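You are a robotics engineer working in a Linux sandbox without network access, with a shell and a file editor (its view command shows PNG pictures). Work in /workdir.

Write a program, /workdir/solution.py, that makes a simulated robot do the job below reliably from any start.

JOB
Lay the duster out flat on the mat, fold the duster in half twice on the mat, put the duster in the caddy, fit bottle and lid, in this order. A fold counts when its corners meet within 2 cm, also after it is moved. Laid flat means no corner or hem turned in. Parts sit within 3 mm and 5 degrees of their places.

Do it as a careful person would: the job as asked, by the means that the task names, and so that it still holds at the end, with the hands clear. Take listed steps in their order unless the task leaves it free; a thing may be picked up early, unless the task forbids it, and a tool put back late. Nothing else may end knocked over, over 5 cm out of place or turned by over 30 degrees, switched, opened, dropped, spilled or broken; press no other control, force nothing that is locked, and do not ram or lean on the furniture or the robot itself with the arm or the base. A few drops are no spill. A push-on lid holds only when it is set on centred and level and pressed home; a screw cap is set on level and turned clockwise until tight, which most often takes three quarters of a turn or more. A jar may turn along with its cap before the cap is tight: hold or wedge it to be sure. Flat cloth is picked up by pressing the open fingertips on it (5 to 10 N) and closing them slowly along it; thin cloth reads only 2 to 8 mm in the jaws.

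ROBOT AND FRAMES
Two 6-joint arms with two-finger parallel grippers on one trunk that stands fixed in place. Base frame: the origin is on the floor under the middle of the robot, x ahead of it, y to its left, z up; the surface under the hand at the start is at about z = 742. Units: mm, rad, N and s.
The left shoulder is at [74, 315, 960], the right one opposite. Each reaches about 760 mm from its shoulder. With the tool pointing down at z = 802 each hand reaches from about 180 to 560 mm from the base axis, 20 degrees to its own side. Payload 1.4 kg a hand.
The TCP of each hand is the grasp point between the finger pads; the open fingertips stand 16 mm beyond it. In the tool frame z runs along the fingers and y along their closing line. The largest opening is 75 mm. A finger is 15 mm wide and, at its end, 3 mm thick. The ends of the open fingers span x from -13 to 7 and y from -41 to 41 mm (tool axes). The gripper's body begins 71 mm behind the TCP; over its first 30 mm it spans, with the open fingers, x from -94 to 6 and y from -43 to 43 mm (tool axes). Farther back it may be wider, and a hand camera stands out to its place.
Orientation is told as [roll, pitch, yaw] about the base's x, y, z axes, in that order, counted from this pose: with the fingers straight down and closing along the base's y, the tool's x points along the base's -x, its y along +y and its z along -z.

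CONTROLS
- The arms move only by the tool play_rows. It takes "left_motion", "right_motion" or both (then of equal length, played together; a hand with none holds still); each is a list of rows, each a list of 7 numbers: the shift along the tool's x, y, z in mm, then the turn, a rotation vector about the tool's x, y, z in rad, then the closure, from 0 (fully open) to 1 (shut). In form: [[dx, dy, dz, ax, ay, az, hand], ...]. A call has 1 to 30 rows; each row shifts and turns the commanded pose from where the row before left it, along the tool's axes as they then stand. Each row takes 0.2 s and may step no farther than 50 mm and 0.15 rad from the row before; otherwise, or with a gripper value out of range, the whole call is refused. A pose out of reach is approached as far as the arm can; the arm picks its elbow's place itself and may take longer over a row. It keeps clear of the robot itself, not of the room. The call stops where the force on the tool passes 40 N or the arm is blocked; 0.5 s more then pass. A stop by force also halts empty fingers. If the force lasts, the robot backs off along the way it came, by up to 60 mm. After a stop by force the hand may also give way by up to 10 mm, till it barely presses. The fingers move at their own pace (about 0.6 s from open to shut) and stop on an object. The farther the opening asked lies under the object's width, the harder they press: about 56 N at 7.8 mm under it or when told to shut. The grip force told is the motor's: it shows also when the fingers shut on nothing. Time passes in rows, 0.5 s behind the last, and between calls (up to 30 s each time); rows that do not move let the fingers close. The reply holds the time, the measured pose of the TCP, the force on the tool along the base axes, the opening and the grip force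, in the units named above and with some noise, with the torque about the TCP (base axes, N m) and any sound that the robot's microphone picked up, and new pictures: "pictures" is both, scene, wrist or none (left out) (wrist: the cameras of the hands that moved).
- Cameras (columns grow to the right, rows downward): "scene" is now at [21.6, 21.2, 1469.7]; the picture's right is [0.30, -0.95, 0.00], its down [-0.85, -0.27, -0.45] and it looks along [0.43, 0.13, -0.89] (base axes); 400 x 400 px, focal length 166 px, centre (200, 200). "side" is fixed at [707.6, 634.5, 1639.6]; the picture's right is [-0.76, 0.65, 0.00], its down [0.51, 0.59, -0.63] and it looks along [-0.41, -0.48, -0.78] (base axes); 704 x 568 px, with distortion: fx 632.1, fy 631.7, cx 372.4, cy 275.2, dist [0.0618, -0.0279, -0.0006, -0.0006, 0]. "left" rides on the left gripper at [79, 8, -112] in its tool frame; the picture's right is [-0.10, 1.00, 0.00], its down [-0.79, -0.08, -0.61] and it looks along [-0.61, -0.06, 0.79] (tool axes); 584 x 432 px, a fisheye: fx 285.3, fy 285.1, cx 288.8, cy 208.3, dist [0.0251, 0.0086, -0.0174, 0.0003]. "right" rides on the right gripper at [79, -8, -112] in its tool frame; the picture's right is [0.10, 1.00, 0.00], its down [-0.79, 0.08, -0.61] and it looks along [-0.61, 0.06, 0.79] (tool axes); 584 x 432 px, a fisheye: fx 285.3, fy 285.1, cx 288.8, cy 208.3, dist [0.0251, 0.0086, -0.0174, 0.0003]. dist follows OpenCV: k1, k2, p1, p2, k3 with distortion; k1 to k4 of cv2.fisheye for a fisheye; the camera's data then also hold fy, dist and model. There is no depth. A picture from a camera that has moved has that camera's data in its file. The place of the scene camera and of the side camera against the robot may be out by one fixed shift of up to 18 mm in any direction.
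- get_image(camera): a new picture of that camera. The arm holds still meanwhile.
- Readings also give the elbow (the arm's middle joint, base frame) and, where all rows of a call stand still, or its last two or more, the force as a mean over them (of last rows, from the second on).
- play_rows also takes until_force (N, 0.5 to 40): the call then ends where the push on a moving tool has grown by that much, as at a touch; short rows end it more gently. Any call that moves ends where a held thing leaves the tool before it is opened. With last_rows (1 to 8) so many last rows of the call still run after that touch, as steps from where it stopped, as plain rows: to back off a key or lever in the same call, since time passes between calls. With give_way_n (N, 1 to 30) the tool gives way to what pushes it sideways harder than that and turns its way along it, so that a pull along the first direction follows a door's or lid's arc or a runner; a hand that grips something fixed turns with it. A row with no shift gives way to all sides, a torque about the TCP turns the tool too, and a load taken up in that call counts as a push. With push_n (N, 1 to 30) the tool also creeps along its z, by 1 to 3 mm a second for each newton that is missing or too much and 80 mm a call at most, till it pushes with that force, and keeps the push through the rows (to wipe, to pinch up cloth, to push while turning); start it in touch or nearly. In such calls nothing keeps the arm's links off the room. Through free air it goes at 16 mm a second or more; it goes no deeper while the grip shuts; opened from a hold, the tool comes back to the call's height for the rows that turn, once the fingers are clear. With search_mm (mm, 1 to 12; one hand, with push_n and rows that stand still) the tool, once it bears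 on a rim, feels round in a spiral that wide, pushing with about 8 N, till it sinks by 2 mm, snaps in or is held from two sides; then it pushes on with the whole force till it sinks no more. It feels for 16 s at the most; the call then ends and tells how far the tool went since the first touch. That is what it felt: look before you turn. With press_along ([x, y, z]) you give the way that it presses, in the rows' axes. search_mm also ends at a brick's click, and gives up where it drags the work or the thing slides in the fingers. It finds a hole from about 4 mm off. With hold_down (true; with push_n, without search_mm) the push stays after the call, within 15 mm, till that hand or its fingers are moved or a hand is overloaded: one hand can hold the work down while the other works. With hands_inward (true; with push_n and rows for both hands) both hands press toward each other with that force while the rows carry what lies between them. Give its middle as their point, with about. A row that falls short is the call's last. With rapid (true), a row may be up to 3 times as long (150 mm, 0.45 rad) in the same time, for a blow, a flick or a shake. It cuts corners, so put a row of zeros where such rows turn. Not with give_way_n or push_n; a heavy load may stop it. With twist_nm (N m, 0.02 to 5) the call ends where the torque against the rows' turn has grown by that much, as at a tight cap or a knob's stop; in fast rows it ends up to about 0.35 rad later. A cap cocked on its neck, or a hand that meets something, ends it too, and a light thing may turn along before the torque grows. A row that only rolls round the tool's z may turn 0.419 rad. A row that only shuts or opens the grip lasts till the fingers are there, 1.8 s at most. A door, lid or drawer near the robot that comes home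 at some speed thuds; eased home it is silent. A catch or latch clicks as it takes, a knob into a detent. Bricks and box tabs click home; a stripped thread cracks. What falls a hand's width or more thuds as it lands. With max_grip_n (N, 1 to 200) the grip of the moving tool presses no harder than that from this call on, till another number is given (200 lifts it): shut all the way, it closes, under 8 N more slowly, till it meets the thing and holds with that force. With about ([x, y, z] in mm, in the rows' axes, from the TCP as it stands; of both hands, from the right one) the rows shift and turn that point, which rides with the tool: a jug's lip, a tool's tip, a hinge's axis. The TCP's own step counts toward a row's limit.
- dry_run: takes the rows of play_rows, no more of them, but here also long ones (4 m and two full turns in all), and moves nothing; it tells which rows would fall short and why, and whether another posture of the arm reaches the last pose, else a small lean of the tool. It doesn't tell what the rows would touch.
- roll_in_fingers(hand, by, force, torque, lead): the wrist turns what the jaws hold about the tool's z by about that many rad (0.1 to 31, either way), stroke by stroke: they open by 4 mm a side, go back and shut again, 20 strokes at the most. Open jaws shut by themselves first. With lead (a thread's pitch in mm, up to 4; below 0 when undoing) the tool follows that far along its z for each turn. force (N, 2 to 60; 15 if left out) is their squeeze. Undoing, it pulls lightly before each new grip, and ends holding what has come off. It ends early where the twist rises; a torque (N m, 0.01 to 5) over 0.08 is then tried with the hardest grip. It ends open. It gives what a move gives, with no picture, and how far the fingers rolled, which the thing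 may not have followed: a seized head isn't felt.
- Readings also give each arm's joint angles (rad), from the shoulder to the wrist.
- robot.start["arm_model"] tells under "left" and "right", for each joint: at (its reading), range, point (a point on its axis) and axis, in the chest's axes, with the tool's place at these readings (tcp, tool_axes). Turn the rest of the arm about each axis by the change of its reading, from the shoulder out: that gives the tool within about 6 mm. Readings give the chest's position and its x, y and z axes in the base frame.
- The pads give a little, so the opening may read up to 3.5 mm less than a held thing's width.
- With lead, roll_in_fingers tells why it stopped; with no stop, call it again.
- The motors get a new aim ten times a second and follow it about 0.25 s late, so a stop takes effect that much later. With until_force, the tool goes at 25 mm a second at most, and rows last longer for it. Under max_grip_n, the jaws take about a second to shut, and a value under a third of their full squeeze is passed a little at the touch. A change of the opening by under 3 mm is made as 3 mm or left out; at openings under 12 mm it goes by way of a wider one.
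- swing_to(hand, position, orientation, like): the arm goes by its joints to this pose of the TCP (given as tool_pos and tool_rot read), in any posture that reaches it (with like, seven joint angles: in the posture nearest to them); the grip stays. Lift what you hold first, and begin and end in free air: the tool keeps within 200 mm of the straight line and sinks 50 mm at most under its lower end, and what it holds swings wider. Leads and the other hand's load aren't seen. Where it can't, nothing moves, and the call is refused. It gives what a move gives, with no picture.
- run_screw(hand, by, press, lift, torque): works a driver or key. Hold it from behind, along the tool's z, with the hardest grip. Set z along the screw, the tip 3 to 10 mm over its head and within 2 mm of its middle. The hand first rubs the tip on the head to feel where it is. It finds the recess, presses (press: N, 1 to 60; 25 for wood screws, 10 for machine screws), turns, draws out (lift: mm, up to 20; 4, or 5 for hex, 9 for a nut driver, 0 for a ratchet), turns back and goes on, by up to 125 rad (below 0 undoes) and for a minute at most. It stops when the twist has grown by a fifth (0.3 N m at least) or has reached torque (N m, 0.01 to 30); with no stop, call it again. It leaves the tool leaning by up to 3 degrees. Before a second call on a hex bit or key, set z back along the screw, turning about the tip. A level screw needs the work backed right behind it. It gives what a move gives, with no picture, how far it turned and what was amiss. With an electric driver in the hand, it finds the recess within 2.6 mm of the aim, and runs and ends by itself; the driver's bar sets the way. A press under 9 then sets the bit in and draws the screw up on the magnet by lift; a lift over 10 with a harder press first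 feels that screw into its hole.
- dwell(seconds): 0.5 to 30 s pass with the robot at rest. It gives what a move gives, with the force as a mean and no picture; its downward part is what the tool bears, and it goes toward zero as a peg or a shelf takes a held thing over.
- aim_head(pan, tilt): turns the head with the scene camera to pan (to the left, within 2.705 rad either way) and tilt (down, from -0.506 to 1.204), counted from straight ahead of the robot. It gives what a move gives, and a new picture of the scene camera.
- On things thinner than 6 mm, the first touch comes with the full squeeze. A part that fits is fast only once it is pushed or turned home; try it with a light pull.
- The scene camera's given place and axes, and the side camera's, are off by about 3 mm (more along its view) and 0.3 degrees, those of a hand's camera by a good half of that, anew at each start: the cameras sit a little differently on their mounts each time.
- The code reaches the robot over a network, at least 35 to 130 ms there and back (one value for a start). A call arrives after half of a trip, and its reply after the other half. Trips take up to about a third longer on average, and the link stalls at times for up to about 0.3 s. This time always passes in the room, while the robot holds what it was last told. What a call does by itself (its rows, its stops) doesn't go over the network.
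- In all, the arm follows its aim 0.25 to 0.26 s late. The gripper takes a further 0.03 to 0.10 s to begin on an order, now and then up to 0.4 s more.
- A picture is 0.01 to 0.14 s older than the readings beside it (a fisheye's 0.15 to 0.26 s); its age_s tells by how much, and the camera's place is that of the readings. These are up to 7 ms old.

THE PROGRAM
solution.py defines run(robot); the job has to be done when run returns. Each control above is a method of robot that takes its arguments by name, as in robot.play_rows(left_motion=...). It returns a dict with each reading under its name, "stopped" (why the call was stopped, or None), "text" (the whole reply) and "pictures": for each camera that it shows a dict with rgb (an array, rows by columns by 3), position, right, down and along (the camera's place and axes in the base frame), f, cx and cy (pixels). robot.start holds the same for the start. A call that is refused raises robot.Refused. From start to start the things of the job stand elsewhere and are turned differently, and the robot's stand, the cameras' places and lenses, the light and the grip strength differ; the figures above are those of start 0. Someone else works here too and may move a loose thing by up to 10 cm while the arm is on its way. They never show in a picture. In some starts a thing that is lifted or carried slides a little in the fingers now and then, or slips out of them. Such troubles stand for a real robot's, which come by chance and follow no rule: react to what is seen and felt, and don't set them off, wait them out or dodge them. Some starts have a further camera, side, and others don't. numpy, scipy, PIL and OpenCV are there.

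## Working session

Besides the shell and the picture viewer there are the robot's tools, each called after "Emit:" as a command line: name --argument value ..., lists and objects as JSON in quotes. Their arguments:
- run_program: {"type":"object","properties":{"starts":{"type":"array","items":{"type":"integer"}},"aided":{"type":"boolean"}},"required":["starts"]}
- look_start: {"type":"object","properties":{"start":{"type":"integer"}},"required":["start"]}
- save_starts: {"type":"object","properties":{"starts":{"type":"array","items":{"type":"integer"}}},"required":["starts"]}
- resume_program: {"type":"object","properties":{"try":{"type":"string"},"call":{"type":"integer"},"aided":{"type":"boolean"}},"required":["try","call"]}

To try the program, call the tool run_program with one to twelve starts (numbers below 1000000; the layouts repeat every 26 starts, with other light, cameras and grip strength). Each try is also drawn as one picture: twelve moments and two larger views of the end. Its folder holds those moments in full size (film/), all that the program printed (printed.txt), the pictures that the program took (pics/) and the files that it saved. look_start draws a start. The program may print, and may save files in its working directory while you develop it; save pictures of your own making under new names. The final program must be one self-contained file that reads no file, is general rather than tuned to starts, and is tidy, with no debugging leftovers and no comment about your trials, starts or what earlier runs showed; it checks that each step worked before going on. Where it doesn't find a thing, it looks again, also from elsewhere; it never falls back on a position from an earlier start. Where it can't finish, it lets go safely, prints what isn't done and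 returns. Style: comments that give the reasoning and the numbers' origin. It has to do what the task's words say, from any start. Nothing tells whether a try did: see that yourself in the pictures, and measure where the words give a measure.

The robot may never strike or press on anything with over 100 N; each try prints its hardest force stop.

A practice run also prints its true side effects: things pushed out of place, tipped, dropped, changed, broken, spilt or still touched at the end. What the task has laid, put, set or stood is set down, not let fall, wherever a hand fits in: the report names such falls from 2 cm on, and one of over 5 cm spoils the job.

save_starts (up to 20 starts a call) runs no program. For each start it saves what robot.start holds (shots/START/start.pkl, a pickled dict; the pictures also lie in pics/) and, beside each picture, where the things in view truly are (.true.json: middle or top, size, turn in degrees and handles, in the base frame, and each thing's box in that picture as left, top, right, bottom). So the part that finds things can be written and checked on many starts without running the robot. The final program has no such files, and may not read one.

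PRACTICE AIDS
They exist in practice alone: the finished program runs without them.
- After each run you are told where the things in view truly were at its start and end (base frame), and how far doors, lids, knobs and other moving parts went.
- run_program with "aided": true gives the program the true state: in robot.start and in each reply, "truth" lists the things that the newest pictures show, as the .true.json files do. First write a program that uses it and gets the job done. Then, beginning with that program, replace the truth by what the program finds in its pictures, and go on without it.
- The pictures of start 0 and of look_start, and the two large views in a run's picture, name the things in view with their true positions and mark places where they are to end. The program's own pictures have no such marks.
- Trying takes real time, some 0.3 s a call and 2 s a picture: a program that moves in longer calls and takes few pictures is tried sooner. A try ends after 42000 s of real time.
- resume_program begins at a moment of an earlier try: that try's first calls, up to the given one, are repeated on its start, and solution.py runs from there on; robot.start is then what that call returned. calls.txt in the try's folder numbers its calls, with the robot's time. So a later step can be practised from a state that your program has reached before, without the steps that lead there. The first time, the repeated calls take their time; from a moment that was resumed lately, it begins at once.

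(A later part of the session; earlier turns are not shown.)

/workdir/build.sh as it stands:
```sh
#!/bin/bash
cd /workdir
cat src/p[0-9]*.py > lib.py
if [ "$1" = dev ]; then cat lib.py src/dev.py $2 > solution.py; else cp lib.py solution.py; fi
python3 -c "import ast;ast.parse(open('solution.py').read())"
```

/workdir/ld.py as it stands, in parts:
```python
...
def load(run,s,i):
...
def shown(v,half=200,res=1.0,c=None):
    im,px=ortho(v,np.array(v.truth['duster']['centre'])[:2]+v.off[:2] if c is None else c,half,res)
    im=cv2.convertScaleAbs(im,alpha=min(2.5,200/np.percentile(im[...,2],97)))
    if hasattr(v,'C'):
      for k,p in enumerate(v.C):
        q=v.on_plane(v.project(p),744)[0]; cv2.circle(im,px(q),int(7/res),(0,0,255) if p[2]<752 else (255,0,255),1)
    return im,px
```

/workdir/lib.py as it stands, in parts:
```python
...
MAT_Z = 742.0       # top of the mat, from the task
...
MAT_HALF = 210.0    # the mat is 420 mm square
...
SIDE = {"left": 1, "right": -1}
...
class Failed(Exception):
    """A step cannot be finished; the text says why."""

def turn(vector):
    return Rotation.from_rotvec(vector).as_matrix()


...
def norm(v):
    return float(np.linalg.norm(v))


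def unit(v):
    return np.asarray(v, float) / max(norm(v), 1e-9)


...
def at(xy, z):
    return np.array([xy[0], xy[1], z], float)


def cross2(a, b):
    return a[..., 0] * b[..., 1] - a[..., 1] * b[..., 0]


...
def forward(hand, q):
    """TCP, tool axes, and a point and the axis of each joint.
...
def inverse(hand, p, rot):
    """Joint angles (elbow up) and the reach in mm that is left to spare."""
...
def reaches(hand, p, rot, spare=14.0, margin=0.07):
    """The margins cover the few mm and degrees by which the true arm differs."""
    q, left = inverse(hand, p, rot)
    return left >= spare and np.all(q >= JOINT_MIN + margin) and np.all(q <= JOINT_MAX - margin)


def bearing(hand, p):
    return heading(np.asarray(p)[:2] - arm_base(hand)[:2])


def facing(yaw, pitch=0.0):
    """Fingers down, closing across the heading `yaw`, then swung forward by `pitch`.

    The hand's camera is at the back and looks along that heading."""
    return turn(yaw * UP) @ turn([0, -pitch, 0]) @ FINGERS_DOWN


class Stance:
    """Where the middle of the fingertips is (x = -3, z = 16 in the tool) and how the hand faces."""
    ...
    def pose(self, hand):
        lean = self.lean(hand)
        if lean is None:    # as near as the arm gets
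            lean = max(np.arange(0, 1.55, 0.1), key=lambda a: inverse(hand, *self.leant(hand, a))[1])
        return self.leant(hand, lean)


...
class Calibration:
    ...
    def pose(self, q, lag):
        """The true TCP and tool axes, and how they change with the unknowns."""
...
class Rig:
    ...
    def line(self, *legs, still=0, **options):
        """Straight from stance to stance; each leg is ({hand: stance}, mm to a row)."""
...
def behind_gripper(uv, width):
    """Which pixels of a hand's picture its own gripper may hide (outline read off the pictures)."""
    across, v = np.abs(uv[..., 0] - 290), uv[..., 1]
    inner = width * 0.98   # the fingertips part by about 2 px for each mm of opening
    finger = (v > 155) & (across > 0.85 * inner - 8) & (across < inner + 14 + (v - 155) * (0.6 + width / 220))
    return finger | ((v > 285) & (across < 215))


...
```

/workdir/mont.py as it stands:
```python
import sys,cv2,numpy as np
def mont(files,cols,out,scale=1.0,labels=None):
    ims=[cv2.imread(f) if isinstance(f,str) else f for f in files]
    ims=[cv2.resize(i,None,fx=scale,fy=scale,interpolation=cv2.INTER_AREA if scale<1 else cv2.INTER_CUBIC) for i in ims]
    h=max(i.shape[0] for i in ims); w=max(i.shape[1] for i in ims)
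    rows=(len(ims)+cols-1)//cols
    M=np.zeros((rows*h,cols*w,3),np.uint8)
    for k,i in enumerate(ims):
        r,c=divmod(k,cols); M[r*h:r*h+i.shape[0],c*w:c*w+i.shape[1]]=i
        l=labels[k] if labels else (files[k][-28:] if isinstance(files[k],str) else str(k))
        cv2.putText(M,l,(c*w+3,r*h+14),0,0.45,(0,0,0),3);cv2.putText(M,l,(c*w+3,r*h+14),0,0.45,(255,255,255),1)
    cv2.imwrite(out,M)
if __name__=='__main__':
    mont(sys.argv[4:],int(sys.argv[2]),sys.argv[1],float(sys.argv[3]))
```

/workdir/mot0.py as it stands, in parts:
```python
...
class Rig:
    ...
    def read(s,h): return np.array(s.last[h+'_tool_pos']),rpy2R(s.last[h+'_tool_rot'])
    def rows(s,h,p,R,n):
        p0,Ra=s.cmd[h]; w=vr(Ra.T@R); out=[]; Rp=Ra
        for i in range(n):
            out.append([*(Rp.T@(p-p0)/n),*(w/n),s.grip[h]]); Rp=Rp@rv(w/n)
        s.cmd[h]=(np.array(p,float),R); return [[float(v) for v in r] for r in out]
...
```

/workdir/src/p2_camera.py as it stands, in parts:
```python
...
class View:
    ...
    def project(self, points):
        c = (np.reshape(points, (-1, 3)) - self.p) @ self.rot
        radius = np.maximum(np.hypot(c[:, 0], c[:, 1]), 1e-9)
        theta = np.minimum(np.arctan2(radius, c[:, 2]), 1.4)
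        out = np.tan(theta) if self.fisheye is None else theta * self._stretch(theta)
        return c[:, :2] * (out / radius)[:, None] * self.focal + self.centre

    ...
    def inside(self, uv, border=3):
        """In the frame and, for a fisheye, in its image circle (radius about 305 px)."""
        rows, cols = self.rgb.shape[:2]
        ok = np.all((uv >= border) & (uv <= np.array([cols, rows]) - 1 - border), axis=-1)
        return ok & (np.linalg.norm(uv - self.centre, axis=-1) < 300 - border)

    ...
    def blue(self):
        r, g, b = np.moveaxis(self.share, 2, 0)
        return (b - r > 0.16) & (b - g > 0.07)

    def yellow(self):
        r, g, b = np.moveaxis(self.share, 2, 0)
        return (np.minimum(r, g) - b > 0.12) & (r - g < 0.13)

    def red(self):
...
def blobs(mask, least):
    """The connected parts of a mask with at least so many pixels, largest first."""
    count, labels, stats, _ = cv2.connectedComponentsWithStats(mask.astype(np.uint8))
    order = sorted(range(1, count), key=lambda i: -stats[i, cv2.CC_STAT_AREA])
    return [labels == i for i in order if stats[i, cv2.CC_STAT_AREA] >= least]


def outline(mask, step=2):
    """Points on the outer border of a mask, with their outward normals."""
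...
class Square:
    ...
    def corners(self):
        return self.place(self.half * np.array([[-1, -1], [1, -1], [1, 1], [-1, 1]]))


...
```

View /workdir/v/a.png

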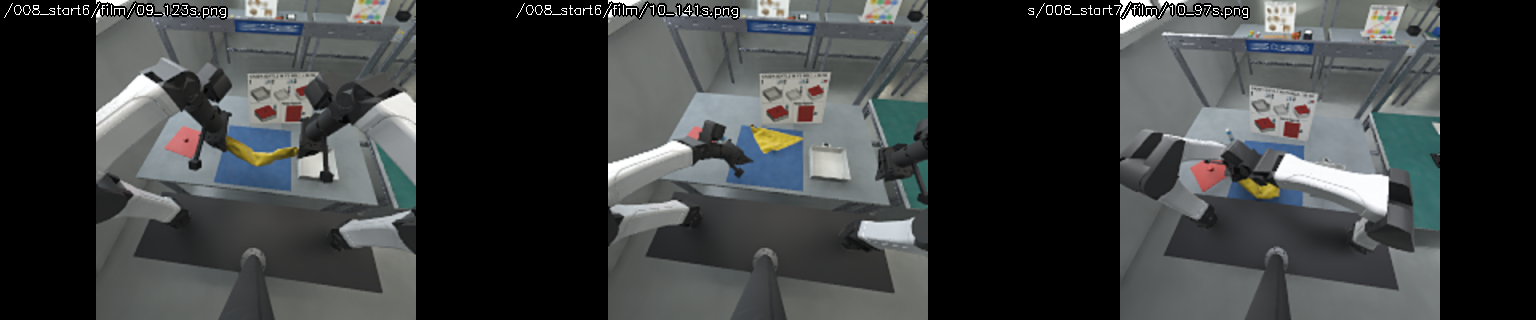

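```bash
cd /workdir && python3 - <<'E'
import re
p='src/p1_geometry.py'; s=open(p).read()
s=s.replace('''def turn(vector):
    return Rotation.from_rotvec(vector).as_matrix()
''','''class Knocked(Failed):
    """The robot stopped a move because the arm met something."""


def turn(vector):
    return cv2.Rodrigues(np.array(vector, float))[0]
''')
s=s.replace('''def bearing(hand, p):''','''# Balls that cover a hand, as x, y, z in the tool's axes and radius: from the task's
# figures for the fingers, body and camera, and the pictures for the rest.
HAND_BALLS = np.array([(-8, 0, -22, 24), (-24, 0, -55, 38), (-44, 0, -88, 52), (-44, 52, -80, 26),
                       (-44, -52, -80, 26), (-44, 0, -135, 40), (35, 0, -118, 22), (84, 0, -116, 24)], float)


def balls(hand, q):
    """Balls that cover the hand, wrist and arm at these joint angles: x, y, z, radius."""
    p, rot, points, axes = forward(hand, q)
    shoulder, elbow, wrist, last = points[1:5]
    arm = [last, last + 62 * SIDE[hand] * axes[4]] + [*np.linspace(wrist, elbow, 5), (shoulder + elbow) / 2, shoulder]
    return np.vstack([np.c_[p + HAND_BALLS[:, :3] @ rot.T, HAND_BALLS[:, 3]], np.c_[arm, np.full(len(arm), 44.0)]])


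def gap(a, b):
    """The least distance between two sets of balls."""
    return float((np.linalg.norm(a[:, None, :3] - b[:, :3], axis=2) - a[:, None, 3] - b[:, 3]).min())


def bearing(hand, p):''')
open(p,'w').write(s)
E
./build.sh; python3 - <<'E'
from lib import *
import time
for h in SIDE:
    q=inverse(h,*Stance((400,300*SIDE[h],742),0).pose(h))[0]; print(balls(h,q).round()[8:11])
t=time.time()
for i in range(1000): balls(h,q)
print(time.time()-t)
t=time.time()
for i in range(1000): reaches(h,np.array([400,0,800.]),facing(0.3,.1))
print(time.time()-t)
E
```

```text
[[441. 300. 924.  44.]
 [503. 300. 924.  44.]
 [441. 300. 998.  44.]]
[[ 441. -300.  924.   44.]
 [ 503. -300.  924.   44.]
 [ 441. -300.  998.   44.]]
0.18895244598388672
0.0742807388305664
```

```bash
cd /workdir && python3 - <<'E'
p='src/p2_camera.py'; s=open(p).read()
s=s.replace('''    def yellow(self):
        r, g, b = np.moveaxis(self.share, 2, 0)
        return (np.minimum(r, g) - b > 0.12) & (r - g < 0.13)
''','''    def yellowness(self):
        """About 0.3 on the duster, 0 on anything grey, below 0 on the mat and the lid."""
        r, g, b = np.moveaxis(self.share, 2, 0)
        return np.minimum(r, g) - b - np.maximum(r - g - 0.1, 0)

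    def yellow(self):
        return self.yellowness() > 0.11
''')
open(p,'w').write(s)
E
cat > src/p5_cloth_sight.py <<'E'


# ----------------------------------------------------------------------------
# Seeing the duster
# ----------------------------------------------------------------------------

DUSTER = 300.0          # its side, as it measures when flat
CLOTH_Z = MAT_Z + 2     # where its hems lie


def ramp(value, bad, good):
    """0 at `bad` and beyond, 1 at `good` and beyond."""
    return float(np.clip((value - bad) / (good - bad), 0, 1))


def borders(mask, origin):
    """The outer border of each part of a map: anticlockwise, a point to each mm."""
    contours, _ = cv2.findContours(mask.astype(np.uint8), cv2.RETR_EXTERNAL, cv2.CHAIN_APPROX_NONE)
    for contour in sorted(contours, key=cv2.contourArea, reverse=True):
        if cv2.contourArea(contour) < 300:
            break
        points = ndimage.gaussian_filter1d(contour[:, 0, ::-1] + origin, 1.0, axis=0, mode="wrap")
        if np.sum(cross2(points, np.roll(points, -1, axis=0))) < 0:
            points = points[::-1]
        points = np.vstack([points, points[:1]])
        way = np.r_[0, np.cumsum(np.linalg.norm(np.diff(points, axis=0), axis=1))]
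        yield np.c_[tuple(np.interp(np.arange(0, way[-1]), way, points[:, k]) for k in (0, 1))]


class Corner:
    """A point that juts out of the duster's outline."""

    def __init__(self, border, index, eye):
        self.tip, self.eye = at(border[index], CLOTH_Z), eye
        steps, ways, feet, self.runs = np.arange(1, 200), [], [], []
        for side in (1, -1):
            edge = border[(index + side * steps) % len(border)]
            foot, way = edge[4:24].mean(0), unit(edge[14:24].mean(0) - edge[4:14].mean(0))
            straight = (np.abs(cross2(way, edge - foot)) < 2 + 0.08 * steps) & ((edge - foot) @ way > 0.9 * steps - 20)
            self.runs.append(int(np.argmin(np.r_[straight, False])))
            ways.append(way)
            feet.append(foot)
        self.angle = float(np.arccos(np.clip(ways[0] @ ways[1], -1, 1)))
        self.out = unit([ways[0][1] - ways[1][1], ways[1][0] - ways[0][0]] - ways[0] - ways[1])
        self.apex = feet[0] + ways[0] * cross2(feet[1] - feet[0], ways[1]) / max(cross2(ways[0], ways[1]), 0.1)
        self.blunt = norm(self.apex - border[index])
        self.creases = 0.0

    def rate(self):
        """0 to 1: how much it looks like a true corner that lies free.

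        Those are square, sharp, smooth, and their hems run straight for a while.
        A fold that meets a hem looks much the same, but shows a crease or a round tip."""
        square = 0.25 + 0.75 * min(ramp(self.angle, 2.3, 1.75), 0.5 + 0.5 * ramp(self.angle, 0.8, 1.25))
        sharp = 0.3 + 0.7 * ramp(self.blunt * np.sin(self.angle / 2), 5.5, 2.5)
        free = 0.25 + 0.45 * ramp(min(self.runs), 20, 60) + 0.3 * ramp(max(self.runs), 40, 130)
        self.quality = square * sharp * free * (0.45 + 0.55 * ramp(self.creases, 0.05, 0.02))


class Sighting:
    """The duster in one picture, as a map of the mat's plane with 1 mm to a cell."""

    def __init__(self, view, centre, half):
        cells = np.arange(-half, half + 1.0)
        grid = np.stack(np.meshgrid(centre[0] + cells, centre[1] + cells, [CLOTH_Z], indexing="ij"), -1)[:, :, 0]
        uv = view.project(grid).reshape(len(cells), len(cells), 2).astype(np.float32)

        def mapped(image):
            return cv2.remap(image.astype(np.float32), uv, None, cv2.INTER_LINEAR)

        self.origin, inside = grid[0, 0, :2], view.inside(uv)
        self.cloth = inside & (mapped(view.yellowness()) > 0.11)
        self.hidden = ~inside | (mapped(view.covered & ~view.yellow() & ~view.blue()) > 0.5)
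        self.hidden &= ndimage.binary_dilation(ndimage.binary_erosion(self.hidden, iterations=3), iterations=4)
        self.blind = ndimage.binary_dilation(self.hidden, iterations=4)
        self.cloth = ndimage.binary_fill_holes(self.cloth)
        shade = cv2.GaussianBlur(np.log(mapped(view.smooth[..., :2].sum(2)) + 10), (0, 0), 1.5)
        slope = np.hypot(*np.gradient(shade))
        within = ndimage.binary_erosion(self.cloth, iterations=6)
        self.corners = []
        for border in borders(self.cloth, self.origin):
            ahead, behind = np.roll(border, -14, axis=0) - border, border - np.roll(border, 14, axis=0)
            bend = np.arctan2(cross2(behind, ahead), np.sum(behind * ahead, axis=1))
            for index in np.flatnonzero((bend > 0.5) & (bend == ndimage.maximum_filter1d(bend, 25, mode="wrap"))):
                if self.blind[self.cell(border[(index + np.arange(-10, 11)) % len(border)])].any():
                    continue
                corner = Corner(border, index, view.p)
                near = within & (np.linalg.norm(grid - corner.tip, axis=2) < 42)
                corner.creases = float(np.percentile(slope[near], 95)) if near.any() else 1.0
                corner.rate()
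                self.corners.append(corner)

    def cell(self, points):
        index = np.clip(np.round(np.asarray(points)[..., :2] - self.origin).astype(int), 0, len(self.cloth) - 1)
        return index[..., 0], index[..., 1]


def meeting(eyes, points):
    """Where the rays from the eyes through the points pass nearest to each other, and by how much they miss."""
    across = [np.eye(3) - np.outer(*[unit(p - eye)] * 2) for eye, p in zip(eyes, points)]
    spot = np.linalg.solve(sum(across) + 1e-9 * np.eye(3), sum(a @ eye for a, eye in zip(across, eyes)))
    return spot, 2 * max(norm(a @ (spot - eye)) for a, eye in zip(across, eyes))


class Duster:
    """What one or two pictures tell of the duster: outline, area and corners."""

    def __init__(self, views, mat):
        sightings = [Sighting(view, mat.centre, MAT_HALF + 90) for view in views]
        # A raised part hides some mat behind it, but another piece for each camera.
        mask = np.any([s.cloth for s in sightings], axis=0) & np.all([s.cloth | s.blind for s in sightings], axis=0)
        parts = blobs(mask, 2500)
        if not parts:
            raise Failed("the duster was not found on the mat")
        first, last = sightings[0], sightings[-1]
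        self.border = next(borders(parts[0], first.origin))
        self.spread = parts[0].sum() / DUSTER**2
        self.centre = np.argwhere(parts[0]).mean(0) + first.origin
        self.unseen = int(np.sum(first.blind[first.cell(self.border)] & last.blind[last.cell(self.border)]))
        self.corners, left_over = [], sorted(last.corners if last is not first else [], key=lambda c: -c.quality)
        for corner in sorted(first.corners, key=lambda c: -c.quality):
            for twin in left_over:
                spot, miss = meeting((corner.eye, twin.eye), (corner.tip, twin.tip))
                if miss < 6 and MAT_Z - 10 < spot[2] < MAT_Z + 50 and corner.out @ twin.out > 0.7:
                    left_over.remove(twin)
                    corner.tip, corner.out = spot, unit(corner.out + twin.out)
                    # What stands off the mat mostly has other layers under it.
                    corner.quality = (corner.quality + twin.quality) / 2 * (0.5 + 0.5 * ramp(spot[2], 775, 752))
                    break
            else:
                corner.quality *= 0.9 if last is first or last.blind[last.cell(corner.tip)] else 0.4
            self.corners.append(corner)
        for corner in left_over:
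            corner.quality *= 0.9 if first.blind[first.cell(corner.tip)] else 0.4
        self.corners = [c for c in self.corners + left_over
                        if np.linalg.norm(self.border - c.tip[:2], axis=1).min() < 22]
        self.corners.sort(key=lambda c: -c.quality)

    def bulge(self, a, b):
        """How far the outline strays from the straight line between two of its points."""
        i, j = sorted(int(np.argmin(np.linalg.norm(self.border - p[:2], axis=1))) for p in (a, b))
        arcs = self.border[i:j + 1], np.vstack([self.border[j:], self.border[:i + 1]])
        return min(float(np.abs(cross2(unit((b - a)[:2]), arc - a[:2])).max()) for arc in arcs)
E
./build.sh; cat >> ld.py <<'E'
def cover(v):
    if not hasattr(v,'covered'):
        uv=np.stack(np.meshgrid(np.arange(584),np.arange(432)),-1); v.covered=behind_gripper(uv,v.width)
    return v
E
cat > t12.py <<'E'
from ld import *
import time
ims=[];labs=[];rows=[]
for s,ids in [(s,(9,10)) for s in (0,1,2,3,4,6,7,8,9,10,11)]+[(s,(15,16)) for s in (1,2,4,8,10,11)]+[(s,(22,23)) for s in (2,3,4,6,9,10,11)]:
    vs=[cover(load('008',s,i)) for i in ids]; t=time.time(); d=Duster(vs,vs[0].mat); t=time.time()-t
    im,px=shown(vs[0],225,1.5)
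    for p in d.border[::4]: cv2.circle(im,px(p),0,(0,255,0),-1)
    for c in d.corners:
        true=np.linalg.norm(vs[0].C[:,:2]-c.tip[:2],axis=1).min()<9
        rows.append((true,c.quality,c.angle,c.blunt,min(c.runs),max(c.runs),c.creases,c.tip[2]))
        if c.quality>.12: cv2.line(im,px(c.tip),px(c.tip[:2]+c.out*20),(255,255,255),1); cv2.putText(im,'%d'%(c.quality*100),px(c.tip[:2]+c.out*25),0,.45,(255,255,255),1)
    ims.append(im); labs.append(f's{s} {d.spread:.2f} u{d.unseen}')
mont(ims,6,'v/a.png',1.0,labs); print(t)
R=np.array(rows); np.set_printoptions(precision=3,suppress=True,linewidth=150)
print(R[R[:,0]==1]); F=R[R[:,0]==0]; print(len(F)); print(F[np.argsort(-F[:,1])][:15])
E
python3 t12.py
```

```text
0.3323996067047119
[[  1.      0.622   1.895   0.708 104.    125.      0.026 750.554]
 [  1.      0.724   1.804   1.459  54.     68.      0.015 745.476]
 [  1.      0.261   1.593   2.608  44.     50.      0.03  757.264]
 [  1.      0.943   1.546   2.321  99.    125.      0.01  744.357]
 [  1.      0.238   1.767   0.905  25.     64.      0.021 762.099]
 [  1.      0.578   1.565   2.941  83.    187.      0.013 753.32 ]
 [  1.      0.28    1.437   2.923  52.     55.      0.049 745.449]
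 [  1.      0.103   2.148   3.477  44.     45.      0.082 746.018]
 [  1.      0.036   1.364   5.267   0.     25.      0.124 744.   ]
 [  1.      0.036   1.226   5.719   0.     27.      0.166 744.   ]
 [  1.      0.44    1.69    0.628  63.    135.      0.017 757.928]
 [  1.      0.88    1.539   1.645  69.    118.      0.022 746.384]
 [  1.      0.007   2.357   6.594   0.      0.      0.1   761.633]
 [  1.      0.382   1.487   2.547  41.     63.      0.038 744.672]
 [  1.      0.118   1.759   1.681  25.     39.      0.036 751.129]
 [  1.      0.129   1.705   1.767  30.     43.      0.027 744.   ]
 [  1.      0.075   1.35    4.563   0.     39.      0.084 762.297]
 [  1.      0.034   1.397   5.512   0.     38.      0.073 744.   ]
 [  1.      0.93    1.19    3.519 105.    132.      0.015 749.484]
 [  1.      0.19    1.718   3.703   0.    129.      0.045 754.672]
 [  1.      0.027   1.639   5.713   0.      0.      0.134 744.   ]
 [  1.      0.007   2.861   9.634   0.      0.      0.025 744.   ]
 [  1.      0.121   1.533   4.073   0.     28.      0.11  747.268]
 [  1.      0.5     1.621   2.509  37.    163.      0.092 746.831]
 [  1.      0.314   1.635   3.234  32.    143.      0.037 745.903]
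 [  1.      0.813   1.44    2.433 101.    101.      0.009 744.   ]
 [  1.      0.781   1.83    1.189  81.    122.      0.008 744.   ]
 [  1.      0.898   1.469   1.424  65.    191.      0.025 743.943]
 [  1.      0.148   2.025   0.858  29.     32.      0.017 745.336]
 [  1.      0.098   2.112   1.899  32.     53.      0.103 750.926]
 [  1.      1.      1.638   1.86  199.    199.      0.014 745.224]
 [  1.      0.984   1.282   3.566 182.    199.      0.012 752.72 ]
 [  1.      0.026   2.163   3.295   0.     45.      0.041 744.   ]
 [  1.      1.      1.459   1.824 199.    199.      0.013 745.823]
 [  1.      0.688   1.371   1.412  63.    199.      0.011 750.457]
 [  1.      0.376   1.89    2.401  56.     84.      0.018 739.786]]
132
[[  0.      0.669   2.018   2.372  70.    127.      0.02  755.978]
 [  0.      0.646   1.097   1.903  88.    183.      0.017 750.149]
 [  0.      0.434   1.843   2.162  51.    125.      0.056 757.785]
 [  0.      0.403   1.72    1.406 110.    168.      0.064 751.599]
 [  0.      0.384   1.487   2.658  42.     63.      0.013 753.13 ]
 [  0.      0.346   1.654   1.449  75.    120.      0.033 756.207]
 [  0.      0.345   1.919   2.127  31.     84.      0.028 754.061]
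 [  0.      0.342   1.94    1.677 119.    139.      0.035 750.824]
 [  0.      0.339   1.627   2.243  58.     92.      0.02  744.   ]
 [  0.      0.338   1.812   1.851  54.     85.      0.101 764.829]
 [  0.      0.337   1.885   1.348  42.     90.      0.057 750.291]
 [  0.      0.325   1.647   2.566  56.     89.      0.02  744.   ]
 [  0.      0.322   2.084   2.522  44.     93.      0.017 742.178]
 [  0.      0.313   1.806   2.606  63.    185.      0.041 757.542]
 [  0.      0.309   1.375   3.143  42.     73.      0.022 758.212]]
```

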